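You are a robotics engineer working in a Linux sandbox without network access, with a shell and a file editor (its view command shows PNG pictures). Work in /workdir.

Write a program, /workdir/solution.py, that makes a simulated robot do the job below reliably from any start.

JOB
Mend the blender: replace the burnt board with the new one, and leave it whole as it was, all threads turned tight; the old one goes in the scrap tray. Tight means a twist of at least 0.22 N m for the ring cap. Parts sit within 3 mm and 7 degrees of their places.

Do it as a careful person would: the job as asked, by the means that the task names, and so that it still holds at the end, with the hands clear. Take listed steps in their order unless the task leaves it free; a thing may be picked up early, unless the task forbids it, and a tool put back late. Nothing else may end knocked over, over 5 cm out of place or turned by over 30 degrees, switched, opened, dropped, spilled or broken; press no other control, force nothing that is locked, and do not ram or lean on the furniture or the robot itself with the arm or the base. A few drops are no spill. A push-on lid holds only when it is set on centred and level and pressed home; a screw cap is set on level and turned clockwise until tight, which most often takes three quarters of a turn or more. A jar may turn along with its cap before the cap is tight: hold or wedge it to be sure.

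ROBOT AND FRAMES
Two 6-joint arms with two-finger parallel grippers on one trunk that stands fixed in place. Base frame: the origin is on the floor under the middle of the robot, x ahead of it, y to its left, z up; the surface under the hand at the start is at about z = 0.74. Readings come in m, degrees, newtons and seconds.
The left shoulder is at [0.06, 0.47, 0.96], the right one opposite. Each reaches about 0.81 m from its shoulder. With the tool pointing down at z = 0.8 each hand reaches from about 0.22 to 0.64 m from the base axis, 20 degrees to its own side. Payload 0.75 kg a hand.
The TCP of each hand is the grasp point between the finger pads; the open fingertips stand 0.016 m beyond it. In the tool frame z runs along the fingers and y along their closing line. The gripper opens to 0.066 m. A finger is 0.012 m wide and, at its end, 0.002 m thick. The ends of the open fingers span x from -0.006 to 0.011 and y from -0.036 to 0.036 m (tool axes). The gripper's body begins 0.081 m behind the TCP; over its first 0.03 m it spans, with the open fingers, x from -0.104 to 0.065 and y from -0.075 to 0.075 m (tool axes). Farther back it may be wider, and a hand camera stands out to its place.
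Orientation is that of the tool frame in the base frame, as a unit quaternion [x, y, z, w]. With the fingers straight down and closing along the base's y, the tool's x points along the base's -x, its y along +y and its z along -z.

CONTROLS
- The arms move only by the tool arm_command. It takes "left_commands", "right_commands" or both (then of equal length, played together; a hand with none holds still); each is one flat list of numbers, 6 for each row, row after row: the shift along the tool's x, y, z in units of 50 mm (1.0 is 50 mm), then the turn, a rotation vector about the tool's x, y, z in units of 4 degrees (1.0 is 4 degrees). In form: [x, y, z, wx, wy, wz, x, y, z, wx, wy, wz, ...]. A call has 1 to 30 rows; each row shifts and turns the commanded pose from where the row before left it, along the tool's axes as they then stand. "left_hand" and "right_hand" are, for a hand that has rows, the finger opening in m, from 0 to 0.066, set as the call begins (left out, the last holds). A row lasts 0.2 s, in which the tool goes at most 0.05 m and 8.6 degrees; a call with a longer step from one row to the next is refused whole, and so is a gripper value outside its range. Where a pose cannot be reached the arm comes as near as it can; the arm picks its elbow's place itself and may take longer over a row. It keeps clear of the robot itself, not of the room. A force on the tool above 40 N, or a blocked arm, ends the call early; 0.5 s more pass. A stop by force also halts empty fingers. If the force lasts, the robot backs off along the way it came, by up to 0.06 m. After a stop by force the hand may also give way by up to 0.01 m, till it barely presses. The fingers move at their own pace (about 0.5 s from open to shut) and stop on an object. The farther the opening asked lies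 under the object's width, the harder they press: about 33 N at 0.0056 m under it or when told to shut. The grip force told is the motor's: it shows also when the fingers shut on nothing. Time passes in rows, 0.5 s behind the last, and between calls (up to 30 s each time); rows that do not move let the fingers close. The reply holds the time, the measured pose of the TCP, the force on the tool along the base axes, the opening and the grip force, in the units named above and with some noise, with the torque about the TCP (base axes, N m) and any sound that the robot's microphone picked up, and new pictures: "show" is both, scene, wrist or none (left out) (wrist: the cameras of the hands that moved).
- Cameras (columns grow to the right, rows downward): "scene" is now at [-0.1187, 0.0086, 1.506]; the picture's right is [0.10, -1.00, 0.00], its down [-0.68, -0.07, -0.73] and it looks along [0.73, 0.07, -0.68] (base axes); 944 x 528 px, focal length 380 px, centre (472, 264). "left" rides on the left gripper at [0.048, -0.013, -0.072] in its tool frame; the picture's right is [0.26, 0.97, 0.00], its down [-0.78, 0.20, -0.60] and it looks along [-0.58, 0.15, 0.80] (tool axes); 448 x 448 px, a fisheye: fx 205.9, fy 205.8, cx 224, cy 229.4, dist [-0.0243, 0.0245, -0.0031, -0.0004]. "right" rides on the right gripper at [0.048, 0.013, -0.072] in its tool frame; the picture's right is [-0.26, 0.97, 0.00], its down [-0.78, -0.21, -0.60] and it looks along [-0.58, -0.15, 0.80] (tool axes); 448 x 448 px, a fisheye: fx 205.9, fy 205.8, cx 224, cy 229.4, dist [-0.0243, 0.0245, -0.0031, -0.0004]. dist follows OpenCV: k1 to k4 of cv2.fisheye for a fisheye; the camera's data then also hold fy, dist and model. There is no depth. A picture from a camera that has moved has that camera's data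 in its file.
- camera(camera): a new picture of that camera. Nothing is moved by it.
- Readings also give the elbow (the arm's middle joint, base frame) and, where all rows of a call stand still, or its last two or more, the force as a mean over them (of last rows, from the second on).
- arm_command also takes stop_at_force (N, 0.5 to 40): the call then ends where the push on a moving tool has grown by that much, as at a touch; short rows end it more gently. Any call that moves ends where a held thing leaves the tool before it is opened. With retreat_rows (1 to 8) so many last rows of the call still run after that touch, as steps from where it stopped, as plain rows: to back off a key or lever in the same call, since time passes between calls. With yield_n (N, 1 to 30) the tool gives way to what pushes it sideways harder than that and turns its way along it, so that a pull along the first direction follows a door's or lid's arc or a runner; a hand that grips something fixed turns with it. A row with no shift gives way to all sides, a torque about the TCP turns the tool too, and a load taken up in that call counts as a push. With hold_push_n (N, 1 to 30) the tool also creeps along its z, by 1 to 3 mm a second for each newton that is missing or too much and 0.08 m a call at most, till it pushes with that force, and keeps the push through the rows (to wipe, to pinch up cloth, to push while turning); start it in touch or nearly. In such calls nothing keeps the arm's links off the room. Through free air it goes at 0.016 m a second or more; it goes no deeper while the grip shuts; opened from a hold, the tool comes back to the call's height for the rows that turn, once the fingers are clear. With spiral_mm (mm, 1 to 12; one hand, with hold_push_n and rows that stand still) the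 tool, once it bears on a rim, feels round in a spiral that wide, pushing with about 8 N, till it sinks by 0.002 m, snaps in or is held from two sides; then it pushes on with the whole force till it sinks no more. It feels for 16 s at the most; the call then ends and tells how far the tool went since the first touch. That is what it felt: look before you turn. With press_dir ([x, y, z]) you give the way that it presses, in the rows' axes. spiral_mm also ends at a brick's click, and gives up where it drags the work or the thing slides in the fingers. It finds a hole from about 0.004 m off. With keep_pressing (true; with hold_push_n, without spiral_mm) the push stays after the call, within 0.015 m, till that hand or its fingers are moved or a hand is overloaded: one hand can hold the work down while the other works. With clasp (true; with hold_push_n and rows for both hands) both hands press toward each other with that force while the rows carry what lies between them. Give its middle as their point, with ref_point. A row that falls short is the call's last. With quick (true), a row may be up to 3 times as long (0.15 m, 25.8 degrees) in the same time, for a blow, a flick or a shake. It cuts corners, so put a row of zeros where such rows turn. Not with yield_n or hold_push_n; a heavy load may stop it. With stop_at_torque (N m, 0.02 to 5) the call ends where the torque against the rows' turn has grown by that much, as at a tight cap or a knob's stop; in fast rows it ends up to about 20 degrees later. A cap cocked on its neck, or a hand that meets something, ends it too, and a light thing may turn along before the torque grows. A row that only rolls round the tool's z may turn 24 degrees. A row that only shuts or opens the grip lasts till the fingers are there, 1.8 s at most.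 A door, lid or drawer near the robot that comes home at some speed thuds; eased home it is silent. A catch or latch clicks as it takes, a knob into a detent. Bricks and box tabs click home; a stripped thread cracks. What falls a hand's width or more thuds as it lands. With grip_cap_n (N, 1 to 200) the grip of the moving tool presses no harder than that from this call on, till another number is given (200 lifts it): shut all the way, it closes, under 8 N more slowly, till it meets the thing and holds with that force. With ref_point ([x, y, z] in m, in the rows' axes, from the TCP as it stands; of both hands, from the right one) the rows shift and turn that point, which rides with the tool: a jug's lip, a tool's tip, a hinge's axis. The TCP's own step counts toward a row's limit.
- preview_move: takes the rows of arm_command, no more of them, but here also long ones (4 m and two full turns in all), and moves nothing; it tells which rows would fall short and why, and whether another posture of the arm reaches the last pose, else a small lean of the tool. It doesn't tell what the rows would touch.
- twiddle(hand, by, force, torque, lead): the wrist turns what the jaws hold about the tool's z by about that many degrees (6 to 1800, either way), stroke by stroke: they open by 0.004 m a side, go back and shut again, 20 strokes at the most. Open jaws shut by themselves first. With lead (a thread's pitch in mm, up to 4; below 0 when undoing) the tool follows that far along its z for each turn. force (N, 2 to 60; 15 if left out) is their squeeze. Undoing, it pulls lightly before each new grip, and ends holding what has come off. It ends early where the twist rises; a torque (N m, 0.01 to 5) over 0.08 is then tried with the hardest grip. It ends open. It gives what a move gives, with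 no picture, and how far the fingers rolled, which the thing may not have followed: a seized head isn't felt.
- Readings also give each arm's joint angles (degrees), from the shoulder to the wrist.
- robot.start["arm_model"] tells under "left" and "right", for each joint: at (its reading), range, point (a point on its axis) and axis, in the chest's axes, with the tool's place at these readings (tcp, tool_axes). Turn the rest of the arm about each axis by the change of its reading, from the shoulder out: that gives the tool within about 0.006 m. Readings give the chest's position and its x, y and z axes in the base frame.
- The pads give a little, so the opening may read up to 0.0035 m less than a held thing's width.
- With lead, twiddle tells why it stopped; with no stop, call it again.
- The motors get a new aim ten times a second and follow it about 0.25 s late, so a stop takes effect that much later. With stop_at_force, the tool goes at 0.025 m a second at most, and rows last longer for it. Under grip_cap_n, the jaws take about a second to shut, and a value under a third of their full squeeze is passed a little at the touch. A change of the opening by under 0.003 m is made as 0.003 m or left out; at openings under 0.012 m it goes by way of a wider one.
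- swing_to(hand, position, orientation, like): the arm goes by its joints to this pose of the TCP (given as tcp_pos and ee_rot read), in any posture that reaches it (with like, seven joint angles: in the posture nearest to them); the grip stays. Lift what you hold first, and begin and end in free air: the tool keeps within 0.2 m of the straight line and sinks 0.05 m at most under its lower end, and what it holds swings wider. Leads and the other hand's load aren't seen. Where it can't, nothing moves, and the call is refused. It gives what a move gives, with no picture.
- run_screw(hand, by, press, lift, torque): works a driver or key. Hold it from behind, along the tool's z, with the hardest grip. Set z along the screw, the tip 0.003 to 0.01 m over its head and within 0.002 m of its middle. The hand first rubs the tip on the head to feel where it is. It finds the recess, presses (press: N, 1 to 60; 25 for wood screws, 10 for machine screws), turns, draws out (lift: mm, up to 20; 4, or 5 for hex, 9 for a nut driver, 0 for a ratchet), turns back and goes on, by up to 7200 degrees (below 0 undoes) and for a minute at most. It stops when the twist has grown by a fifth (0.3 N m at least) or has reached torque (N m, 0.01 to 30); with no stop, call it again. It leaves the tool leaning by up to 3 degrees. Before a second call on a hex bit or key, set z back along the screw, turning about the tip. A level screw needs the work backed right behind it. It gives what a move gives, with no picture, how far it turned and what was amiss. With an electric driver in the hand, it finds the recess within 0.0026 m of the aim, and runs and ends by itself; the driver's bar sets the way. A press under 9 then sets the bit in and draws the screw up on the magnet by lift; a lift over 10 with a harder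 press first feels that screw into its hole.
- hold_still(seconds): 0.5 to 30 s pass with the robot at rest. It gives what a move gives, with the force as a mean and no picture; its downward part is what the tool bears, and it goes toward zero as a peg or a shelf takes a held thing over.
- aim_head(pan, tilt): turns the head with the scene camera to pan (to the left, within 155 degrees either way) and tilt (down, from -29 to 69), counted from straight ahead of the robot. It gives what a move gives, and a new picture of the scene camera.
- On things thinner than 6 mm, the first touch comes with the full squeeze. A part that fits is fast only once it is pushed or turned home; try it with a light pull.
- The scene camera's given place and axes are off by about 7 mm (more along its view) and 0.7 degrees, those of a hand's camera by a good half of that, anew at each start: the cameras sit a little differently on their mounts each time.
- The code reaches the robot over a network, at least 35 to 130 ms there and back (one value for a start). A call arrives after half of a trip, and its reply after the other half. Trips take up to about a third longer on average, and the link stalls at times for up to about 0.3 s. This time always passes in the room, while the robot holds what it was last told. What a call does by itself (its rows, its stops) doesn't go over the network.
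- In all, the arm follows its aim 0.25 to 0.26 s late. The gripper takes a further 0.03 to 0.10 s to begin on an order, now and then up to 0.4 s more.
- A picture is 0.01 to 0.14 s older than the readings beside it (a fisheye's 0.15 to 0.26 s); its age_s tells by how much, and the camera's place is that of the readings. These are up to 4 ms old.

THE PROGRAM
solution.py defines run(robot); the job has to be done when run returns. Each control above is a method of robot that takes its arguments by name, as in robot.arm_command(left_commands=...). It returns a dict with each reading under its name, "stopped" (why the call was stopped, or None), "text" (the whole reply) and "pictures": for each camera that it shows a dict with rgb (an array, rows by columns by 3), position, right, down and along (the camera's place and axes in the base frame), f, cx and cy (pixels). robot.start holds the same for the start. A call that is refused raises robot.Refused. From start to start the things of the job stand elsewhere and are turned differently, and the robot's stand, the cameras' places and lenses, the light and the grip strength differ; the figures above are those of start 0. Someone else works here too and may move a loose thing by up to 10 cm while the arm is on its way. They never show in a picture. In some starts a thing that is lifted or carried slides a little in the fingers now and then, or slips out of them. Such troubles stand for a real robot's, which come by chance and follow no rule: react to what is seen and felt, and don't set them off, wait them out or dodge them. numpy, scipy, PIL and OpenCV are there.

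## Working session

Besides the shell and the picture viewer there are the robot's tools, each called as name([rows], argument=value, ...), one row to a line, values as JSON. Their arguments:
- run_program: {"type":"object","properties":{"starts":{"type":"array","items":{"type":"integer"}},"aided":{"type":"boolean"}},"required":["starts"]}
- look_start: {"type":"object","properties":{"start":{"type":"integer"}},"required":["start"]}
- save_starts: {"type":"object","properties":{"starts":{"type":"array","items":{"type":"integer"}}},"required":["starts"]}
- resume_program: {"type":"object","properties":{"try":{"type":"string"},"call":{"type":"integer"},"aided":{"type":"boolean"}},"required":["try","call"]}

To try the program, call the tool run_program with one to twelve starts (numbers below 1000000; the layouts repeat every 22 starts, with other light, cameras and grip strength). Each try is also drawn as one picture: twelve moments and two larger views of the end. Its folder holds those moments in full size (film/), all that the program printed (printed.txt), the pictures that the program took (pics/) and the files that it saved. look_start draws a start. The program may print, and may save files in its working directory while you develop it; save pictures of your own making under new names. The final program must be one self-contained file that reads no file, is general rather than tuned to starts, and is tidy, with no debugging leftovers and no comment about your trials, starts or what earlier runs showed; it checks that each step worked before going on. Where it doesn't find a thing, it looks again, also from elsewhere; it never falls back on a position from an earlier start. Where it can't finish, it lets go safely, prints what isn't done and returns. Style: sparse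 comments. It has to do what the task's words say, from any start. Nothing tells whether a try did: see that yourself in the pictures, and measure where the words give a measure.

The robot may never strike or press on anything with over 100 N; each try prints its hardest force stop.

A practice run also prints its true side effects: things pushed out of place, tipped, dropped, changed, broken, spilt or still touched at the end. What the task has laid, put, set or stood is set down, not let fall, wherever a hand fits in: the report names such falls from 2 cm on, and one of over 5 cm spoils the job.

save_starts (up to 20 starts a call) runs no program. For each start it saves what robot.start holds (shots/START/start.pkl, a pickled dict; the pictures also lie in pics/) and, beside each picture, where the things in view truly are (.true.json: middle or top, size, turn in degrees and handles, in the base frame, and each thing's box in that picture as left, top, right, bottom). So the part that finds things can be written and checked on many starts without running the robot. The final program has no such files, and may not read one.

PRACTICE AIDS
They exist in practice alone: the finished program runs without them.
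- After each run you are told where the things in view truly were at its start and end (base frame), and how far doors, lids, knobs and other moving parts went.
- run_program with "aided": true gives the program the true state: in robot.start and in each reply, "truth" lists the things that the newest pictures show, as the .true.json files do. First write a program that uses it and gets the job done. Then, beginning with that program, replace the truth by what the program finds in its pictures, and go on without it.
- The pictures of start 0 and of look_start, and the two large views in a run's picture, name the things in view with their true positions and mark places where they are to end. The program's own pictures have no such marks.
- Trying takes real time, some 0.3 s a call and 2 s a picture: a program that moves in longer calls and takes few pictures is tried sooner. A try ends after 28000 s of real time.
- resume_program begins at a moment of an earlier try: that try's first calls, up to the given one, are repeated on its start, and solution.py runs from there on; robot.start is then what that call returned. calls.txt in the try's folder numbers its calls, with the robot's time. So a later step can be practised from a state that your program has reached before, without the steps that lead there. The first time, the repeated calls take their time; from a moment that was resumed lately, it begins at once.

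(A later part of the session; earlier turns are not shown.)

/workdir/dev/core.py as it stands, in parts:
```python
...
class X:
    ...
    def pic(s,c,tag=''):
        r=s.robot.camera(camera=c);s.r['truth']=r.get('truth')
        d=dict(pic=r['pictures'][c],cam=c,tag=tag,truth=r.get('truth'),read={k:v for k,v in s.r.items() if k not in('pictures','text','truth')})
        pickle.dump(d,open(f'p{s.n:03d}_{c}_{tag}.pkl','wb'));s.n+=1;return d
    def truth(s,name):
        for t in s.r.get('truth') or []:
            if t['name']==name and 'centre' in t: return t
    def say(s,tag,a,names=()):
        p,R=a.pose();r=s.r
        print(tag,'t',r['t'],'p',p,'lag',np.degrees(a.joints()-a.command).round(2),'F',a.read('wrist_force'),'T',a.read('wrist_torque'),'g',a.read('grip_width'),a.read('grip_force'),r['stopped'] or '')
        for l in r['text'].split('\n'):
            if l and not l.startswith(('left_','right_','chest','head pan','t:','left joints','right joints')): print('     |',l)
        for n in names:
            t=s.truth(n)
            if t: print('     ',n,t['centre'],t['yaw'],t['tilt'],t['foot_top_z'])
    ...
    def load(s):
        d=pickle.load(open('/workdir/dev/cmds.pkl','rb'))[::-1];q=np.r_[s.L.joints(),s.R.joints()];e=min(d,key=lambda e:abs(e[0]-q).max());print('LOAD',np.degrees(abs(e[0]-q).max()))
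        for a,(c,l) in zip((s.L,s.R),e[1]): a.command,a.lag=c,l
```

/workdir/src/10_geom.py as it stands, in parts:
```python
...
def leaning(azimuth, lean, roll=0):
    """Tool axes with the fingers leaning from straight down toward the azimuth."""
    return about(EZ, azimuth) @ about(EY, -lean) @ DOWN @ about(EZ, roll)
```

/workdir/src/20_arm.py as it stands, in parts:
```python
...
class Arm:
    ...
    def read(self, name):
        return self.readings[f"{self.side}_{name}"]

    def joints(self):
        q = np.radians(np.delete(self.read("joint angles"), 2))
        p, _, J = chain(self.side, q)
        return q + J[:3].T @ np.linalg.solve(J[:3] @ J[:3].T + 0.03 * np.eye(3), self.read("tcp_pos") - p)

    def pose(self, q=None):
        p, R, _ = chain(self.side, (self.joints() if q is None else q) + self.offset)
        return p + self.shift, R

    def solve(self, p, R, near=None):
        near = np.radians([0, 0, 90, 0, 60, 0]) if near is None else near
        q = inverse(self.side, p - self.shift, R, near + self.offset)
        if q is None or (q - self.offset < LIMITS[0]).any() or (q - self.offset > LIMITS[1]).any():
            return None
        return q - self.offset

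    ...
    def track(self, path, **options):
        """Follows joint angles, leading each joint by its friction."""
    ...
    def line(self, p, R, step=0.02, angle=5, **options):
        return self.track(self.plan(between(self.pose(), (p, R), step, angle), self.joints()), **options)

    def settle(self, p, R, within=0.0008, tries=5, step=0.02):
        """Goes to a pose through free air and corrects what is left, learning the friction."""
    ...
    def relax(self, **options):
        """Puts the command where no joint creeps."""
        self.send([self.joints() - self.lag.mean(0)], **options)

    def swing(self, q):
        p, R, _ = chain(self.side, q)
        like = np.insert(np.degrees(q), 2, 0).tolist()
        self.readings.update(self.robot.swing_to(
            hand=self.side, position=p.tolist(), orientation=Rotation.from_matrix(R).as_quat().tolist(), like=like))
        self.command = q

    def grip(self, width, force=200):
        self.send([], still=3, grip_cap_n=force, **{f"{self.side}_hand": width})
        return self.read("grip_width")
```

```bash
cd /workdir; cat dev/vis0.py dev/feat.py dev/fit_finger.py dev/fit_obj.py dev/crop.py dev/mont.py; cat solution.py
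```

```text
import sys; sys.path.insert(0,'/workdir/dev')
from lib0 import *
import cv2,glob
from scipy.optimize import least_squares
from crop import crop,grid
SH={'left':np.array([.06,.47,.96]),'right':np.array([.06,-.47,.96])}
PTS=np.array([[0,0,0],[0,0,0],[.0596,0,.3],[.0596,0,.5],[.0596,0,.6],[.0596,0,.7]])
TCP0=np.array([.0596,0,.7997])
def axes(h):
    s=-1. if h=='left' else 1.
    return np.array([[0,0,s],[0,1,0],[0,1,0],[0,0,s],[0,1,0],[0,0,s]])
def fk(h,q,full=False):
    R=np.eye(3);t=np.zeros(3);ps=[];As=[]
    for a,p,x in zip(axes(h),PTS,q):
        ps.append(R@p+t+SH[h]);As.append(R@a)
        Q=mat(a*x);t=R@(p-Q@p)+t;R=R@Q
    p=R@TCP0+t+SH[h]
    return (p,R,np.array(ps),np.array(As)) if full else (p,R)
MOUNT={}
for h,s in(('left',1),('right',-1)):
    C=np.array([[.2565*s,.9665,0],[-.7753,.2055*s,-.597],[-.577,.153*s,.802]]).T
    u,_,vt=np.linalg.svd(C);MOUNT[h]=(np.array([.048,-.013*s,-.0725]),u@vt)
class View:
    def __init__(s,d):
        s.pic=d['pic'];s.h=d['cam'];s.img=s.pic['rgb'].astype(np.float32);s.read=r=d['read'];s.truth=d.get('truth')
        if s.h!='scene':
            s.q=np.radians(np.delete(r[s.h+'_joint angles'],2));s.w=r[s.h+'_grip_width']
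            s.p=np.array(r[s.h+'_tcp_pos']);s.R=Rot.from_quat(r[s.h+'_ee_rot']).as_matrix()
    def sample(s,uv,img=None):
        img=s.img if img is None else img
        sh=uv.shape[:-1];m=uv.reshape(sh[0],-1,2).astype(np.float32)
        o=cv2.remap(img,m[...,0],m[...,1],cv2.INTER_CUBIC,borderMode=cv2.BORDER_REPLICATE)
        return o.reshape(sh+img.shape[2:])
def seg(a,b,n):
    a=np.array(a,float);b=np.array(b,float);t=((np.arange(n)+.5)/n)[:,None]
    return a+(b-a)*t,np.tile((b-a)/np.linalg.norm(b-a),(n,1))
def rect_e(sx,sy,z,n=8,cut=0.0):
    o=[]
    for s in(1,-1):
        o+=[seg([s*sx/2,-s*(sy/2-cut),z],[s*sx/2,s*(sy/2-cut),z],n),seg([s*(sx/2-cut),s*sy/2,z],[-s*(sx/2-cut),s*sy/2,z],n)]
    return cat(o)
def circ_e(r,z,n=36):
    a=(np.arange(n)+.5)*2*np.pi/n
    return np.c_[r*np.cos(a),r*np.sin(a),z+0*a],np.c_[-np.sin(a),np.cos(a),0*a]
def sil_e(r0,z0,r1,z1,c,n=8):
    t=(np.arange(n)+.5)/n;d=np.hypot(c[0],c[1]);a0=np.arctan2(c[1],c[0]);k=(r1-r0)/(z1-z0)
    b=np.arccos(np.clip((r0+k*(c[2]-z0))/d,-1,1));o=[]
    for s in(1,-1):
        u=np.array([np.cos(a0+s*b),np.sin(a0+s*b),0]);A=u*r0+[0,0,z0];B=u*r1+[0,0,z1]
        o.append(seg(A,B,n) if s>0 else seg(B,A,n))
    return cat(o)
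def cat(o): return np.vstack([x[0] for x in o]),np.vstack([x[1] for x in o])
def hit_hull(c,P,N,d,eps=.0015):
    """segment c->P (shortened) meets convex {N x<=d}"""
    D=P-c;L=np.linalg.norm(D,axis=1);a=D@N.T;b=d-N@c
    with np.errstate(divide='ignore',invalid='ignore'): t=b/a
    lo=np.where(a<0,t,0).max(1).clip(0);hi=np.where(a>0,t,1).min(1)
    return np.minimum(hi,1-eps/L)-lo>1e-9
def box_h(sx,sy,z0,z1,m=0): return np.vstack([np.eye(3),-np.eye(3)]),np.array([sx/2,sy/2,z1,sx/2,sy/2,-z0])+m
def cone_h(r0,z0,r1,z1,m=0,n=32):
    a=np.arange(n)*2*np.pi/n;k=(r1-r0)/(z1-z0)
    return np.vstack([np.c_[np.cos(a),np.sin(a),-k+0*a],[0,0,1],[0,0,-1]]),np.r_[r0-k*z0+0*a,z1,-z0]+m
from scipy.spatial import ConvexHull
def hull_h(P,m=0):
    e=ConvexHull(P).equations;return e[:,:3],-e[:,3]+m
def measure(v,uv,nrm,L,chan=None,sig=None,thr=6):
    s=np.arange(-L-1.5,L+1.51,.5);tan=nrm[:,::-1]*[1,-1]
    prof=sum(v.sample(uv[:,None]+s[None,:,None]*nrm[:,None]+k*tan[:,None]) for k in(-1,0,1))/3
    g=prof[:,2:]-prof[:,:-2];s=s[1:-1]
    G=np.linalg.norm(g,axis=2) if chan is None else np.maximum(g@chan,0)
    pk=(G[:,1:-1]>=G[:,2:])&(G[:,1:-1]>G[:,:-2])
    sc=np.where(pk,np.sqrt(G[:,1:-1])*np.exp(-.5*(s[1:-1]/(sig or L*.7))**2),0)
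    i=sc.argmax(1)+1;k=np.arange(len(uv));a,b,c=G[k,i-1],G[k,i],G[k,i+1]
    off=s[i]+.25*(a-c)/np.minimum(a-2*b+c,-1e-6);ok=(sc.max(1)>0)&(b>thr)
    return off,ok,b,g[k,i].sum(1)/np.sqrt(3)/(np.linalg.norm(g[k,i],axis=1)+1e-6)
def normals(v,Pc,Tc):
    uv=proj_c(v.pic,Pc);t=proj_c(v.pic,Pc+Tc*1e-4)-uv;t/=np.linalg.norm(t,axis=1,keepdims=True)+1e-12
    return uv,t[:,::-1]*[-1,1]
def inside(v,uv,m=6):
    H,W=v.img.shape[:2];ok=(uv[:,0]>m)&(uv[:,0]<W-m)&(uv[:,1]>m)&(uv[:,1]<H-m)
    if v.h!='scene': ok&=np.hypot(uv[:,0]-224,uv[:,1]-229.4)<228-m
    return ok
from vis0 import *
from fit_obj import finger_hulls,FM
import time
sift=cv2.SIFT_create(contrastThreshold=.012,nOctaveLayers=4)
def fmask(v):
    g=np.stack(np.meshgrid(np.arange(0,448,4.)+1.5,np.arange(0,448,4.)+1.5),-1).reshape(-1,2);c,C=MOUNT[v.h];c=c+v.m[:3]
    P=c+ray_c(v.pic,g)@C.T*.3;ok=inside(v,g,8)&(g[:,1]<400)
    for N,d in finger_hulls(v.w): ok&=~hit_hull(c,P,N,d+.003)
    return cv2.resize(ok.reshape(112,112).astype(np.uint8),(448,448),interpolation=cv2.INTER_NEAREST)
def feats(v):
    g=cv2.cvtColor(v.pic['rgb'],cv2.COLOR_RGB2GRAY);k,d=sift.detectAndCompute(g,fmask(v))
    v.uv=np.array([x.pt for x in k])-.25;v.sz=np.array([x.size for x in k]);v.ray=ray_c(v.pic,v.uv);v.des=np.sqrt(d/d.sum(1,keepdims=True))
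def match(a,b):
    s=a.des@b.des.T;j=s.argmax(1);i=np.arange(len(j));top=np.partition(s,-2,axis=1)
    ok=(s.argmax(0)[j]==i)&(1-top[:,-1]<.6*(1-top[:,-2]))&(np.linalg.norm(a.uv-b.uv[j],axis=1)>6)
    return i[ok],j[ok]
def cam(v,x):
    p,R=fk(v.h,v.q+x[:6]);p0,R0=fk(v.h,v.q);R=R@R0.T@v.R;p=v.p+p-p0
    c,C=MOUNT[v.h];return p+R@(c+v.m[:3]+x[9:12]),R@mat(v.m[3:6]+x[6:9])@C
def solve(A):
    pairs=[(i,j,*match(A[i],A[j])) for i in range(len(A)) for j in range(i)];pairs=[p for p in pairs if len(p[2])>12]
    print('pairs',len(pairs),'matches',sum(len(p[2]) for p in pairs))
    sg=np.r_[1e-4,.02,.02,.07,.07,.07,[.007]*3,[.001]*3]
    def res(x):
        cs=[cam(v,x) for v in A];o=[]
        for i,j,a,b in pairs:
            t=cs[i][0]-cs[j][0];u=A[i].ray[a]@cs[i][1].T;w=A[j].ray[b]@cs[j][1].T;tu=np.cross(t,u);tw=np.cross(t,w)
            o.append((tu*w).sum(1)/np.sqrt((tu**2+tw**2).sum(1))*206)
        return np.r_[np.concatenate(o),x/sg]
    x=np.zeros(12)
    for f in(5,1.5,.6):
        r=least_squares(res,x,loss='cauchy',f_scale=f,x_scale=sg);x=r.x
    print(np.degrees(x[:6]).round(2),np.degrees(x[6:9]).round(2),(x[9:]*1000).round(1),'med',np.median(abs(r.fun)).round(2),'sd',np.degrees(np.sqrt(np.diag(np.linalg.inv(r.jac.T@r.jac))))[:9].round(2));return x
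def views(pats,key):
    vs=[]
    for pat in pats:
        for f in sorted(glob.glob(pat)):
            v=View(load(f));v.m=FM[key].copy();v.m[0]+=.00285;feats(v);vs.append(v)
    return vs
if __name__=='__main__':
  for s in(6,17,11):
    t=time.time();A=views([f'/workdir/runs/007_start{s}/*left_[atd]*'],f'{s}left');print(s,len(A),[len(v.uv) for v in A][:8])
    solve(A[::2]);solve(A[1::2]);print(time.time()-t)
  A=views(['/workdir/runs/006_start6/p0*right*','/workdir/runs/008_start6/*right*above*'],'6right');print(solve(A).round(5).tolist())
  grid([v.pic['rgb'][...,::-1]*(.5+.5*fmask(v)[...,None]) for v in A[:4]],4)
from vis0 import *
from scipy.sparse import lil_matrix
def fedges(x):
    A=x[0:3];B=x[3:6];kf,kfy,kx,ky=x[6:10]
    return cat([seg(A+(B-A)*.12,B+(A-B)*.12,8), seg(B+np.array([-kf,kfy,-1])*.002,B+np.array([-kf,kfy,-1])*.04,16), seg(A+[0,x[10],0]+np.array([kx,ky,-1])*.022,A+[0,x[10],0]+np.array([kx,ky,-1])*.002,12)])
def fpts(v,x,m):
    P,T=fedges(x);P=np.vstack([(P+[0,v.w/2,0])*[1,s,1] for s in(1,-1)]);T=np.vstack([T*[s,1,s] for s in(1,-1)])
    c,C=MOUNT[v.h];C=mat(m[3:6])@C;return (P-c-m[:3])@C,T@C
if __name__=='__main__':
  views=[]
  for s in range(20):
    d=pickle.load(open(f'/workdir/shots/{s}/start.pkl','rb'))
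    for h in('left','right'): views.append((f'{s}{h}',View(dict(pic=d['pictures'][h],cam=h,read=d))))
  for s in(6,17,11):
    for f in sorted(glob.glob(f'/workdir/runs/007_start{s}/p0*_g.pkl')):
        v=View(load(f))
        if v.w>.015: views.append((f'{s}{v.h}',v))
  keys=sorted({k for k,v in views})
  x=np.array([.006,0,.016,-.006,0,.016,.15,.04,.2,.42,.001]);M={k:np.zeros(7) for k in keys}
  for k,v in views[:40]:
    g=cv2.GaussianBlur(np.log(v.img[...,1]+10),(0,0),1.5);best=(-1e9,)
    for dz in np.arange(-.008,.0081,.002):
     for dx in np.arange(-.008,.0081,.001):
      for dy in np.arange(-.008,.0081,.001):
        m=np.array([dx,dy,dz,0,0,0,0]);uv,n=normals(v,*fpts(v,x,m))
        sc=np.clip(v.sample((uv+2*n)[:,None],g)-v.sample((uv-2*n)[:,None],g),-.5,.5).mean()
        if sc>best[0]: best=(sc,m)
    M[k]=best[1]
  nx=len(x)
  for it,L in enumerate((6,5,3,2,2)):
    ob=[]
    for k,v in views:
        uv,n=normals(v,*fpts(v,x,M[k]));off,ok,b,pol=measure(v,uv,n,L,np.array([0,1,0.]),thr=10)
        if v.w<.045: ok[36+8:36+24]=False
        ob.append((uv+off[:,None]*n,n,ok))
    def res(z):
        o=[];mm={k:z[nx+7*i:nx+7+7*i] for i,k in enumerate(keys)}
        for (k,v),(u,n,ok) in zip(views,ob): o.append(((((proj_c(v.pic,fpts(v,z[:nx],mm[k])[0])-u)*n).sum(1))[ok]+mm[k][6])/.4)
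        return np.r_[np.concatenate(o),(z[nx:].reshape(-1,7)/[.003,.003,.003,.004,.004,.004,.2]).ravel()]
    r=least_squares(res,np.r_[x,np.ravel([M[k] for k in keys])],loss='soft_l1',x_scale='jac',max_nfev=6)
    x=r.x[:nx];M={k:r.x[nx+7*i:nx+7+7*i] for i,k in enumerate(keys)};print(x,np.median(abs(r.fun))*.4)
  A=np.array([M[k] for k in keys]);
  for h in('left','right'):
    i=[h in k for k in keys];print(h,A[i].mean(0)*1000,A[i].std(0)*1000)
  ims=[]
  for k,v in views[40:46]+views[-3:]:
    im=crop(v.pic['rgb'][...,::-1],120,150,200,130,3,grid=0)
    for u in proj_c(v.pic,fpts(v,x,M[k])[0]): cv2.circle(im,tuple(np.int32((u-[120,150]+.5)*3)),1,(0,0,255),-1)
    ims.append(im)
  grid(ims,3);pickle.dump((x,M),open('/workdir/dev/finger.pkl','wb'));print(np.round(x,5).tolist())
from vis0 import *
from fit_finger import fpts
FX,FM=pickle.load(open('/workdir/dev/finger.pkl','rb'))
S=dict(px=.078,py=.11,pz=.746,bx=.078,by=.078,bz=.77,tx=.128,ty=.168,tz=.775,tix=.112,tiy=.152,kx=.044,ky=.07,kz=.757,sr0=.0275,sz0=.866,sr1=.024,sz1=.941,rr=.025,rz=.953,kr=.0145,kz2=.967)
def model(S,c):
    """edges in blender frame (z absolute); c camera position in that frame"""
    T=np.array([.04,-.3,0]);K=np.array([.06,.2,0]);sh=lambda e,o:(e[0]+o,e[1])
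    E=[rect_e(S['px'],S['py'],S['pz'],8),rect_e(S['bx'],S['by'],S['bz'],8,.004),sh(rect_e(S['tx'],S['ty'],S['tz'],10,.004),T),sh(rect_e(S['tix'],S['tiy'],S['tz'],8,.004),T),
       sh(rect_e(S['kx'],S['ky'],S['kz'],6,.004),K),sil_e(S['sr0'],S['sz0'],S['sr1'],S['sz1'],c),circ_e(S['sr0'],S['sz0']),circ_e(S['rr'],S['rz']),circ_e(S['kr'],S['kz2'])]
    P,Tn=cat(E);return P,Tn,np.concatenate([[i]*len(e[0]) for i,e in enumerate(E)])
def occl(S): return [box_h(S['bx'],S['by'],.74,S['bz'],-.0003),cone_h(.0275,.75,.0275,.866,-.0005),cone_h(S['sr0'],S['sz0'],S['sr1'],S['sz1'],-.0005),cone_h(.025,.941,.025,.953,-.0005),cone_h(.019,.953,.019,.967,-.0005)]
def finger_hulls(w):
    F=np.array([[.0075,0,.0165],[-.003,0,.0165],[.0075,.002,.0165],[-.003,.002,.0165],[.016,.02,-.025],[-.018,.02,-.025],[-.026,.005,-.05],[.018,.005,-.05],[.02,.045,-.04],[-.02,.045,-.04],[.02,.045,-.07],[-.03,.005,-.07],[.02,.005,-.07]])
    return [hull_h((F+[0,w/2,0])*[1,s,1],.0015) for s in(1,-1)]
def masks(v):
    im=cv2.GaussianBlur(v.img,(0,0),.8);r,g,b=im[...,0],im[...,1],im[...,2]
    return (r>1.25*g+15)&(r>1.2*b),(b>1.08*g+3)&(b>1.2*r+3)
def campose(v,x):
    """x: 6 joint offsets"""
    p,R=fk(v.h,v.q+x[:6]);p0,R0=fk(v.h,v.q);dR=R@R0.T;R=dR@v.R;p=v.p+p-p0
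    c,C=MOUNT[v.h];return p+R@(c+v.m[:3]),R@mat(v.m[3:6])@C
def visible(v,P,cam,B,S=S):
    c,C=cam;ok=inside(v,proj(v.pic,P+B,cam))
    for N,d in occl(S): ok&=~hit_hull(c-B,P,N,d)
    cm,Cm=MOUNT[v.h];cm=cm+v.m[:3];Pt=((P+B-c)@C)@(mat(v.m[3:6])@Cm).T+cm
    for N,d in finger_hulls(v.w): ok&=~hit_hull(cm,Pt,N,d)
    return ok
def init(views,B):
    g=np.stack(np.meshgrid(np.linspace(-.5,.5,5),np.linspace(-.5,.5,5)),-1).reshape(-1,2)
    Pr=np.c_[g*[.12,.16]+[.04,-.3],0*g[:,0]+.775];Pb=np.c_[g*.072,0*g[:,0]+.77];Pb=Pb[np.hypot(*Pb[:,:2].T)>.032]
    for v in views: v.dt=[cv2.distanceTransform((~m).astype(np.uint8),cv2.DIST_L2,5) for m in masks(v)]
    x=np.zeros(6)
    for it in range(3):
        vis=[[visible(v,P,campose(v,x),B) for P in(Pr,Pb)] for v in views]
        def res(x):
            o=[x/.05]
            for v,ok in zip(views,vis):
                cam=campose(v,x)
                for P,dt,k in zip((Pr,Pb),v.dt,ok):
                    from scipy.ndimage import map_coordinates
                    if k.any(): o.append(map_coordinates(dt,proj(v.pic,P[k]+B,cam).T[::-1],order=1,mode='nearest'))
            return np.concatenate(o)
        r=least_squares(res,x,loss='cauchy',f_scale=(15,6,3)[it],diff_step=None);x=r.x;print(np.degrees(x),np.mean(r.fun))
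    for v in views: v.cam=campose(v,x);v.cam0=v.cam;v.B=B
def observe(v,S,L):
    P,T,k=model(S,v.cam[0]-v.B);c,C=v.cam;uv,n=normals(v,(P+v.B-c)@C,T@C);ok=visible(v,P,v.cam,v.B,S)
    off,good,b,pol=measure(v,uv,n,L,thr=10);v.ob=(uv+off[:,None]*n,n,ok&good,k,pol)
def resid(v,S,cam):
    P,T,k=model(S,v.cam[0]-v.B);u,n,ok,k,pol=v.ob
    return ((proj(v.pic,P+v.B,cam)-u)*n).sum(1)[ok]
def step(v,d): return v.cam[0]+d[:3],mat(d[3:])@v.cam[1]
def fitview(v,S,f):
    r=least_squares(lambda d:np.r_[resid(v,S,step(v,d)),d/.02],np.zeros(6),loss='cauchy',f_scale=f,x_scale=.001);v.cam=step(v,r.x);return np.median(abs(r.fun))
def fitshape(views,S,free,f):
    H=np.eye(len(free))*1e4;g=np.zeros(len(free))
    for v in views:
        r=resid(v,S,v.cam);w=1/(1+(r/f)**2)
        Js=np.array([(resid(v,{**S,k:S[k]+1e-5},v.cam)-r)/1e-5 for k in free]).T
        Jp=np.array([(resid(v,S,step(v,e*1e-5))-r)/1e-5 for e in np.eye(6)]).T
        A=np.linalg.inv(Jp.T*w@Jp+np.eye(6)*2500);Wm=Js.T*w@Jp
        H+=Js.T*w@Js-Wm@A@Wm.T;g+=Js.T*w@r-Wm@A@(Jp.T*w@r)
    for k,d in zip(free,-np.linalg.solve(H,g)): S[k]+=d
def show(v,S,sc=2,box=(40,20,370,260)):
    im=crop(v.pic['rgb'][...,::-1],*box,sc,grid=0);P,T,k=model(S,v.cam[0]-v.B);ok=visible(v,P,v.cam,v.B,S)
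    for u in proj(v.pic,P+v.B,v.cam)[ok]: cv2.circle(im,tuple(np.int32((u-box[:2]+.5)*sc*16-8)),14,(255,0,255),-1,cv2.LINE_AA,4)
    return im
def loadset(pats,key,B):
    vs=[]
    for pat in pats:
        for f in sorted(glob.glob(pat)):
            v=View(load(f));v.m=FM[key].copy();v.m[0]+=.0016;v.name=f;vs.append(v)
    init(vs,np.array(B));return vs
if __name__=='__main__':
    A=loadset(['/workdir/runs/006_start6/p00[1-8]*','/workdir/runs/007_start6/*left_[atd]*'],'6left',[.42,.12,0])
    grid([show(A[i],S) for i in(0,1,3,7,13,15)],3)
    pickle.dump(A,open('/tmp/A.pkl','wb'))
import sys,pickle,cv2,numpy as np,glob
def getim(f):
    f=glob.glob(f)[0]
    return pickle.load(open(f,'rb'))['pic']['rgb'][...,::-1].copy() if f.endswith('pkl') else cv2.imread(f)
def crop(f,x0,y0,w,h,sc,gam=1.0,grid=20):
    im=getim(f) if isinstance(f,str) else f
    im=im[y0:y0+h,x0:x0+w]; im=np.pad(im,((0,h-im.shape[0]),(0,w-im.shape[1]),(0,0)))
    im=((im/255.)**gam*255).astype(np.uint8); im=cv2.resize(im,None,fx=sc,fy=sc,interpolation=cv2.INTER_CUBIC)
    if grid:
      for x in range((x0//grid+1)*grid,x0+w,grid):
        X=int((x-x0+.5)*sc); cv2.line(im,(X,0),(X,6),(0,255,255)); cv2.putText(im,str(x),(X-10,17),0,.35,(0,255,255))
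      for y in range((y0//grid+1)*grid,y0+h,grid):
        Y=int((y-y0+.5)*sc); cv2.line(im,(0,Y),(6,Y),(0,255,255)); cv2.putText(im,str(y),(8,Y+4),0,.35,(0,255,255))
    return im
def grid(ims,cols,out='/tmp/a.png'):
    ims=list(ims)
    H=max(i.shape[0] for i in ims);W=max(i.shape[1] for i in ims)
    ims=[np.pad(i,((0,H-i.shape[0]),(0,W-i.shape[1]),(0,0))) for i in ims]
    while len(ims)%cols: ims.append(ims[0]*0)
    cv2.imwrite(out,np.vstack([np.hstack(ims[i:i+cols]) for i in range(0,len(ims),cols)]))
import sys,glob,pickle,cv2,numpy as np
# usage: mont.py out cols scale files...
out,cols,sc=sys.argv[1],int(sys.argv[2]),float(sys.argv[3]); ims=[]
for f in sys.argv[4:]:
    im=pickle.load(open(f,'rb'))['pic']['rgb'][...,::-1].copy() if f.endswith('pkl') else cv2.imread(f)
    if im.shape[1]!=448: im=cv2.resize(im,(448,int(448*im.shape[0]/im.shape[1])),interpolation=cv2.INTER_AREA); im=np.pad(im,((0,448-im.shape[0]),(0,0),(0,0)))
    im=cv2.resize(im,None,fx=sc,fy=sc,interpolation=cv2.INTER_CUBIC)
    cv2.putText(im,f.split('/')[-1][:-4],(2,14),0,0.5,(0,255,255),1); ims.append(im)
while len(ims)%cols: ims.append(ims[0]*0)
cv2.imwrite(out,np.vstack([np.hstack(ims[i:i+cols]) for i in range(0,len(ims),cols)]))
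import sys; sys.path.insert(0,'/workdir/dev')
from core import *
def run(robot):
    x=X(robot);L,R=x.L,x.R;x.load()
    for i in range(12):
        L.send([L.command+np.radians([0,0,0,0,0,-1.])]);x.pic('scene');print(np.degrees(L.joints()[5]).round(1),L.read('wrist_torque'),L.read('grip_width'),x.truth('ring cap')['yaw'],x.truth('blender body')['yaw'],x.r['stopped'],[l for l in x.r['text'].split('\n') if 'heard' in l])
```

```bash
cd /workdir; ls shots/6 shots/6/pics; python3 -c "
import json
d=json.load(open('shots/6/pics/000_scene.true.json'))
print(json.dumps(d)[:4000])
"; ls runs/02*; ls runs/019_start6 runs/012_start6
```

```text
shots/6:
pics
start.pkl

shots/6/pics:
000_left.json
000_left.png
000_left.true.json
000_right.json
000_right.png
000_right.true.json
000_scene.json
000_scene.png
000_scene.true.json
{"time_s": 0.0, "things": [{"name": "new board", "centre": [0.481, 0.225, 0.744], "size": [0.03, 0.01, 0.052], "yaw": 4.0, "tilt": 86, "foot_top_z": [0.737, 0.751], "box": [458, 219, 479, 231]}, {"name": "handle shell", "centre": [0.42, 0.12, 0.903], "size": [0.056, 0.055, 0.075], "yaw": -90.0, "tilt": 0, "foot_top_z": [0.866, 0.941], "box": [491, 197, 518, 229]}, {"name": "ring cap", "centre": [0.42, 0.12, 0.947], "size": [0.05, 0.05, 0.012], "yaw": -90.0, "tilt": 0, "foot_top_z": [0.941, 0.953], "box": [493, 185, 518, 204]}, {"name": "top knob", "centre": [0.42, 0.12, 0.96], "size": [0.038, 0.038, 0.013], "yaw": -90.0, "tilt": 0, "foot_top_z": [0.954, 0.967], "box": [497, 180, 515, 197]}, {"name": "scrap tray", "top": [0.46, -0.18, 0.744], "size": [0.15, 0.11], "yaw": -90.0}, {"name": "blender body", "centre": [0.42, 0.12, 0.854], "size": [0.057, 0.057, 0.217], "yaw": -90.0, "tilt": 0, "foot_top_z": [0.746, 0.963], "box": [490, 221, 516, 254]}, {"name": "scrap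 tray", "centre": [0.46, -0.18, 0.757], "size": [0.16, 0.12, 0.035], "yaw": -90.0, "tilt": 0, "foot_top_z": [0.74, 0.775], "box": [586, 230, 665, 293]}, {"name": "board block", "centre": [0.48, 0.32, 0.748], "size": [0.07, 0.044, 0.017], "yaw": -90.0, "tilt": 0, "foot_top_z": [0.74, 0.757], "box": [420, 207, 450, 228]}]}
runs/020_start6:
calls.txt
film
film.png
p000_left_at.pkl
p001_left_grip.pkl
p002_scene_.pkl
p003_scene_.pkl
p004_scene_.pkl
p005_scene_.pkl
p006_scene_.pkl
p007_scene_.pkl
p008_scene_.pkl
p009_scene_.pkl
p010_left_out.pkl
p011_right_out.pkl
pics
printed.txt
solution.py

runs/021_start6:
calls.txt
film
film.png
p000_left_hover.pkl
p001_left_down.pkl
p002_left_hover.pkl
p003_left_down.pkl
p004_left_hover.pkl
p005_left_down.pkl
p006_left_hover.pkl
p007_left_down.pkl
p008_left_hover.pkl
p009_left_down.pkl
p010_left_hover.pkl
p011_left_down.pkl
p012_left_hover.pkl
p013_left_down.pkl
p014_left_hover.pkl
p015_left_down.pkl
p016_left_hover.pkl
p017_left_down.pkl
p018_left_hover.pkl
p019_left_down.pkl
p020_left_hover.pkl
p021_left_down.pkl
p022_left_hover.pkl
p023_left_down.pkl
p024_left_hover.pkl
p025_left_down.pkl
pics
printed.txt
solution.py

runs/022_start6:
calls.txt
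film
film.png
p000_left_.pkl
p001_left_shell.pkl
p002_left_shell.pkl
p003_left_shellhigh.pkl
p004_left_shellhigh.pkl
p005_right_shellhigh.pkl
p006_left_shelllow.pkl
p007_scene_.pkl
p008_scene_.pkl
p009_scene_.pkl
p010_scene_.pkl
p011_scene_.pkl
p012_scene_.pkl
p013_scene_.pkl
p014_scene_.pkl
p015_scene_.pkl
p016_scene_.pkl
p017_scene_.pkl
p018_scene_.pkl
p019_scene_.pkl
p020_scene_.pkl
p021_scene_.pkl
p022_scene_.pkl
p023_scene_.pkl
p024_scene_.pkl
p025_scene_.pkl
p026_scene_.pkl
p027_scene_.pkl
p028_scene_.pkl
p029_left_shellon.pkl
pics
printed.txt
solution.py

runs/023_start6:
calls.txt
film
film.png
p000_left_ringhigh.pkl
p001_scene_.pkl
p002_scene_.pkl
p003_scene_.pkl
p004_scene_.pkl
p005_scene_.pkl
p006_scene_.pkl
p007_scene_.pkl
p008_scene_.pkl
p009_scene_.pkl
p010_scene_.pkl
p011_scene_.pkl
p012_scene_.pkl
p013_scene_.pkl
p014_scene_.pkl
p015_scene_.pkl
p016_scene_.pkl
p017_scene_.pkl
p018_scene_.pkl
p019_scene_.pkl
p020_scene_.pkl
p021_scene_.pkl
p022_scene_.pkl
p023_scene_.pkl
p024_scene_.pkl
p025_scene_.pkl
pics
printed.txt
solution.py

runs/024_start6:
calls.txt
film
film.png
p000_left_knobhigh.pkl
p001_scene_.pkl
p002_scene_.pkl
p003_scene_.pkl
p004_scene_.pkl
p005_scene_.pkl
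p006_scene_.pkl
p007_scene_.pkl
p008_scene_.pkl
p009_scene_.pkl
p010_scene_.pkl
p011_scene_.pkl
p012_scene_.pkl
p013_scene_.pkl
p014_scene_.pkl
p015_scene_.pkl
p016_scene_.pkl
p017_scene_.pkl
p018_scene_.pkl
p019_scene_.pkl
p020_scene_.pkl
p021_scene_.pkl
p022_scene_.pkl
p023_left_done.pkl
pics
printed.txt
solution.py

runs/025_start6:
calls.txt
film
film.png
p000_scene_.pkl
p001_scene_.pkl
p002_scene_.pkl
p003_scene_.pkl
p004_scene_.pkl
p005_scene_.pkl
p006_scene_.pkl
p007_scene_.pkl
p008_scene_.pkl
p009_scene_.pkl
p010_scene_.pkl
p011_scene_.pkl
pics
printed.txt
solution.py
runs/012_start6:
calls.txt
film
film.png
p000_right_a.pkl
p001_right_b.pkl
p002_scene_.pkl
pics
printed.txt
solution.py

runs/019_start6:
calls.txt
film
film.png
p000_left_ringdown.pkl
p001_left_shell.pkl
p002_left_shell.pkl
p003_scene_.pkl
p004_scene_.pkl
p005_scene_.pkl
p006_scene_.pkl
p007_scene_.pkl
p008_scene_.pkl
p009_left_shellup.pkl
p010_right_shellup.pkl
p011_left_shelldown.pkl
p012_scene_open.pkl
p013_right_open.pkl
p014_left_open.pkl
p015_left_open.pkl
p016_left_open.pkl
p017_left_open.pkl
p018_left_open.pkl
pics
printed.txt
solution.py
```

```bash
cd /workdir; python3 dev/mont.py /tmp/a.png 3 1.2 runs/019_start6/p001* runs/019_start6/p013* runs/019_start6/p016* runs/020_start6/p001* runs/020_start6/p010* runs/020_start6/p011*; cat runs/020_start6/solution.py runs/024_start6/solution.py
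```

```text
import sys; sys.path.insert(0,'/workdir/dev')
from core import *
N=('blender body','burnt board')
def run(robot):
    x=X(robot);B=np.array([.42,.12,0]);L,R=x.L,x.R;x.load()
    R.shift[:]=[0,0,-.004];L.shift[:]=[.0005,0,-.002]
    Q=leaning(3,15);K=-Q@[.0036,0,.008];P=B+[-.0078,-.0004,.914]
    L.swing(L.solve(P+K+[-.02,0,.09],Q))
    u=unit((B-SHOULDER['right'])*[1,1,0]);QR=leaning(bearing(u),80);G=B+[0,0,.818]
    R.swing(R.solve(G-.07*u,QR));R.settle(G-.005*u,QR,step=.01);R.relax();R.grip(0,40);x.say('held',R)
    L.settle(P+K+[0,0,.03],Q);L.settle(P+K,Q,step=.006);L.relax();x.pic('left','at');x.say('at',L,N)
    L.grip(0,200);x.pic('left','grip');x.say('grip',L,N)
    p=L.pose()[0];q=L.joints()
    for i in range(1,9):
        L.track([L.solve(p+EZ*.002*i,Q,q)]);x.pic('scene');x.say('pull',L,N)
    L.settle(p+EZ*.016,Q);L.relax();x.pic('left','out');x.pic('right','out');x.say('out',L,N);x.save('out');print(p)
import sys; sys.path.insert(0,'/workdir/dev')
from core import *
N=('blender body','ring cap','top knob')
def run(robot):
    x=X(robot);B=np.array([.42,.12,0]);L,R=x.L,x.R;x.load()
    R.shift[:]=[0,0,-.004];L.shift[:]=[.0005,0,-.002]
    L.relax();L.grip(.066);p,Q=L.pose();L.line(p+EZ*.05,Q)
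    Q=leaning(-44,0);K=-Q[:,0]*.0036;T=np.array([.299,.301,0]);L.line(T+K+[0,0,1.0],Q,.03)
    L.settle(T+K+[0,0,.80],Q,step=.03);L.settle(T+K+[0,0,.7595],Q,step=.008);L.relax();L.grip(0,200);x.say('knob',L,N[2:])
    L.line(T+K+[0,0,1.0],Q,.03);L.settle(B+K+[0,0,.99],Q,.0005);x.pic('left','knobhigh');x.say('over',L,N);x.save('over')
    for d in((4,0),(-3,0),(0,3),(0,-2),(0,0)):
        o=np.r_[d,0]*.001;L.settle(B+K+o+[0,0,.987],Q,.0005);q=L.joints();print('OFFSET',d)
        for z in np.arange(.983,.962,-.002):
            L.track([L.solve(B+K+o+[0,0,z],Q,q)]);x.pic('scene');t=x.truth('top knob');b=x.truth('ring cap')
            print('  %.3f'%z,L.pose()[0],L.read('wrist_force'),t['centre'],t['tilt'],b['centre'],[l for l in x.r['text'].split('\n') if 'heard' in l])
            if L.read('wrist_force')[2]>(10 if d!=(0,0) else 30) or t['centre'][2]<.9665 and d!=(0,0): break
    L.relax();L.grip(.05);L.line(B+K+EZ*1.0,Q);x.pic('left','done');x.say('done',L,N)
```

View /tmp/a.png

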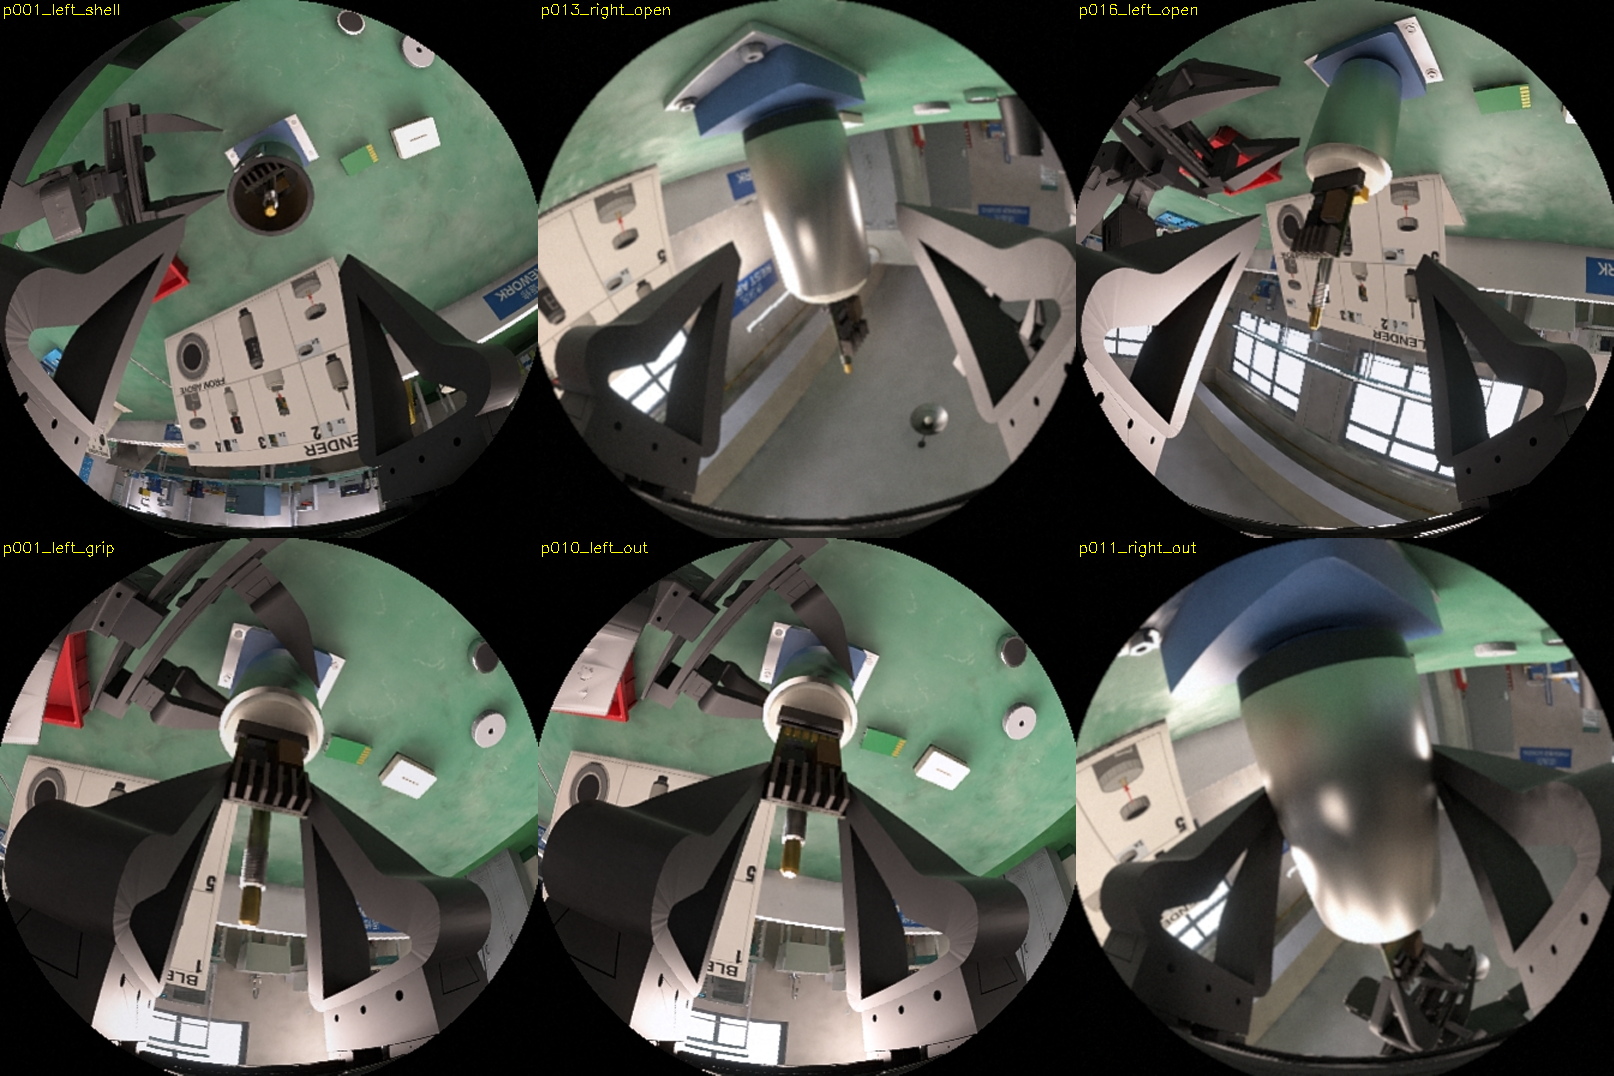

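View /workdir/start0/pics/000_scene.png

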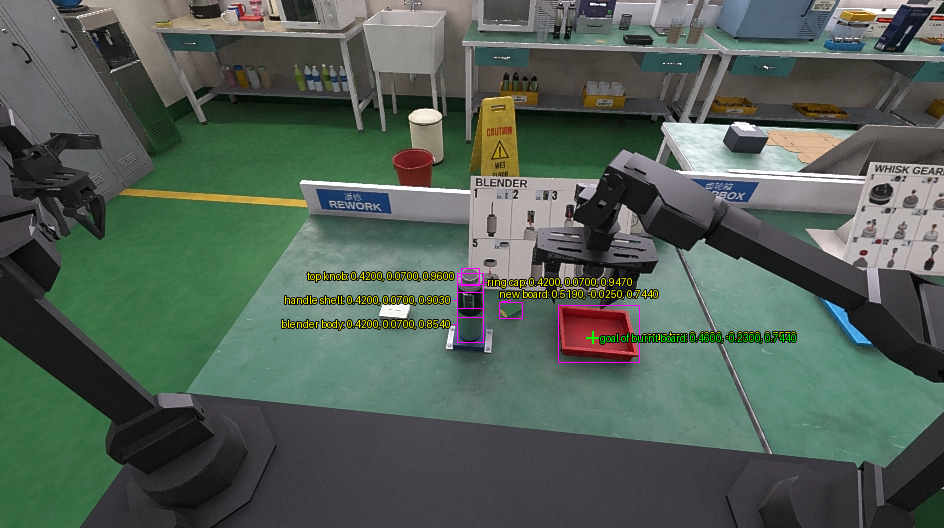

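```bash
cd /workdir; tail -3 runs/024_start6/calls.txt; tail -32 runs/024_start6/printed.txt | cut -c1-220
cat > solution.py <<'EOF'
import sys; sys.path.insert(0,'/workdir/dev')
from core import *
N=('blender body','ring cap','top knob')
def run(robot):
    x=X(robot);B=np.array([.42,.12,0]);L,R=x.L,x.R
    R.shift[:]=[0,0,-.004];L.shift[:]=[.0005,0,-.002]
    Q=leaning(-44,0);K=-Q[:,0]*.0036
    L.swing(L.solve(B+K+EZ*1.0,Q));L.grip(0,200);L.settle(B+K+EZ*.99,Q);q=L.joints()
    for z in np.arange(.986,.964,-.0015):
        L.track([L.solve(B+K+[0,0,z],Q,q)]);tx=x.r['text'];x.pic('scene');t=x.truth('top knob');b=x.truth('ring cap')
        print('  %.4f'%z,L.pose()[0],L.read('wrist_force'),t['centre'],t['foot_top_z'],t['tilt'],b['centre'],[l for l in tx.split('\n') if 'heard' in l],x.r['stopped'])
        if L.read('wrist_force')[2]>32 or x.r['stopped']: break
    L.line(B+K+EZ*1.0,Q);L.grip(.05);L.settle(B+K+EZ*.971,Q,step=.006);L.relax();L.grip(0,200);x.pic('scene');x.say('grip',L,N);p=L.pose()[0];q=L.joints()
    for i in range(1,5):
        L.track([L.solve(p+EZ*.002*i,Q,q)]);x.pic('scene');x.say('pull',L,N)
    L.line(p,Q,.003);L.relax();L.grip(.05);L.line(B+K+EZ*1.0,Q);x.pic('scene');x.say('end',L,N)
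EOF
```

```text
656 1007.7 s arm_command
657 1009.5 s arm_command
658 1009.6 s camera
SAVE over t 949.7
OFFSET (4, 0)
  0.983 [0.4274 0.1185 0.9824] [0.0, -0.1, 2.0] [0.424, 0.121, 0.97] 0 [0.42, 0.12, 0.947] []
  0.981 [0.4278 0.118  0.9823] [5.3, -5.2, 13.7] [0.425, 0.121, 0.969] 0 [0.42, 0.119, 0.947] []
OFFSET (-3, 0)
  0.983 [0.4191 0.1179 0.9833] [9.8, -11.1, 2.5] [0.416, 0.121, 0.971] 1 [0.42, 0.12, 0.947] []
  0.981 [0.4198 0.1187 0.9823] [-7.3, 7.0, 0.2] [0.416, 0.121, 0.97] 1 [0.42, 0.12, 0.947] []
  0.979 [0.421  0.1176 0.9824] [6.2, -6.9, 14.9] [0.418, 0.12, 0.97] 1 [0.421, 0.119, 0.947] []
OFFSET (0, 3)
  0.983 [0.4228 0.1206 0.9828] [11.3, -11.9, 2.2] [0.42, 0.123, 0.97] 1 [0.42, 0.12, 0.947] []
  0.981 [0.4225 0.1209 0.9826] [10.9, -10.1, 3.2] [0.419, 0.124, 0.97] 1 [0.42, 0.12, 0.947] []
  0.979 [0.4241 0.1194 0.9823] [7.3, -6.2, 15.4] [0.421, 0.122, 0.97] 1 [0.421, 0.118, 0.947] []
OFFSET (0, -2)
  0.983 [0.4228 0.1152 0.9828] [11.3, -11.8, 2.2] [0.42, 0.118, 0.97] 1 [0.42, 0.12, 0.947] []
  0.981 [0.4222 0.1159 0.9822] [10.5, -11.9, 2.7] [0.419, 0.118, 0.969] 1 [0.42, 0.12, 0.947] []
  0.979 [0.4233 0.1162 0.9778] [-6.1, 5.7, -1.6] [0.42, 0.119, 0.965] 1 [0.42, 0.119, 0.947] []
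OFFSET (0, 0)
  0.983 [0.4221 0.117  0.9823] [7.8, -7.9, 12.4] [0.419, 0.119, 0.97] 1 [0.42, 0.12, 0.947] []
  0.981 [0.4231 0.1173 0.9831] [-9.6, 10.2, -3.0] [0.42, 0.12, 0.97] 1 [0.42, 0.12, 0.947] []
  0.979 [0.422  0.1169 0.9786] [0.2, 0.6, 2.3] [0.419, 0.12, 0.966] 1 [0.419, 0.12, 0.947] []
  0.977 [0.423  0.1179 0.9754] [1.7, -2.7, 4.5] [0.42, 0.12, 0.963] 1 [0.42, 0.12, 0.947] []
  0.975 [0.4229 0.118  0.9751] [-2.2, 2.0, 0.9] [0.42, 0.121, 0.962] 1 [0.42, 0.12, 0.947] []
  0.973 [0.4233 0.1175 0.9738] [4.0, -3.7, 8.5] [0.42, 0.12, 0.961] 1 [0.42, 0.12, 0.947] []
  0.971 [0.4236 0.1173 0.9737] [8.8, -7.1, 15.3] [0.42, 0.12, 0.961] 1 [0.42, 0.12, 0.947] []
  0.969 [0.4237 0.1172 0.9737] [5.9, -6.2, 15.4] [0.42, 0.12, 0.961] 1 [0.42, 0.12, 0.947] []
  0.967 [0.4237 0.1169 0.9739] [3.2, -3.0, 13.7] [0.42, 0.119, 0.961] 1 [0.42, 0.119, 0.947] []
  0.965 [0.4241 0.1173 0.9738] [3.4, -3.3, 16.0] [0.421, 0.12, 0.961] 1 [0.421, 0.12, 0.947] []
  0.963 [0.4238 0.1168 0.9738] [4.6, -2.8, 17.6] [0.42, 0.119, 0.961] 1 [0.42, 0.119, 0.947] []
done t 1009.5 p [0.4228 0.1177 1.0024] lag [ 0.11  0.82 -0.04 -0.08  0.31 -0.01] F [-10.0, 9.3, -4.7] T [-0.15, -0.18, -0.02] g 0.0498 0.1 
      blender body [0.42, 0.12, 0.854] -92.0 0 [0.746, 0.963]
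      ring cap [0.42, 0.12, 0.947] -52.0 0 [0.941, 0.953]
      top knob [0.42, 0.12, 0.961] -90.0 0 [0.955, 0.968]
```

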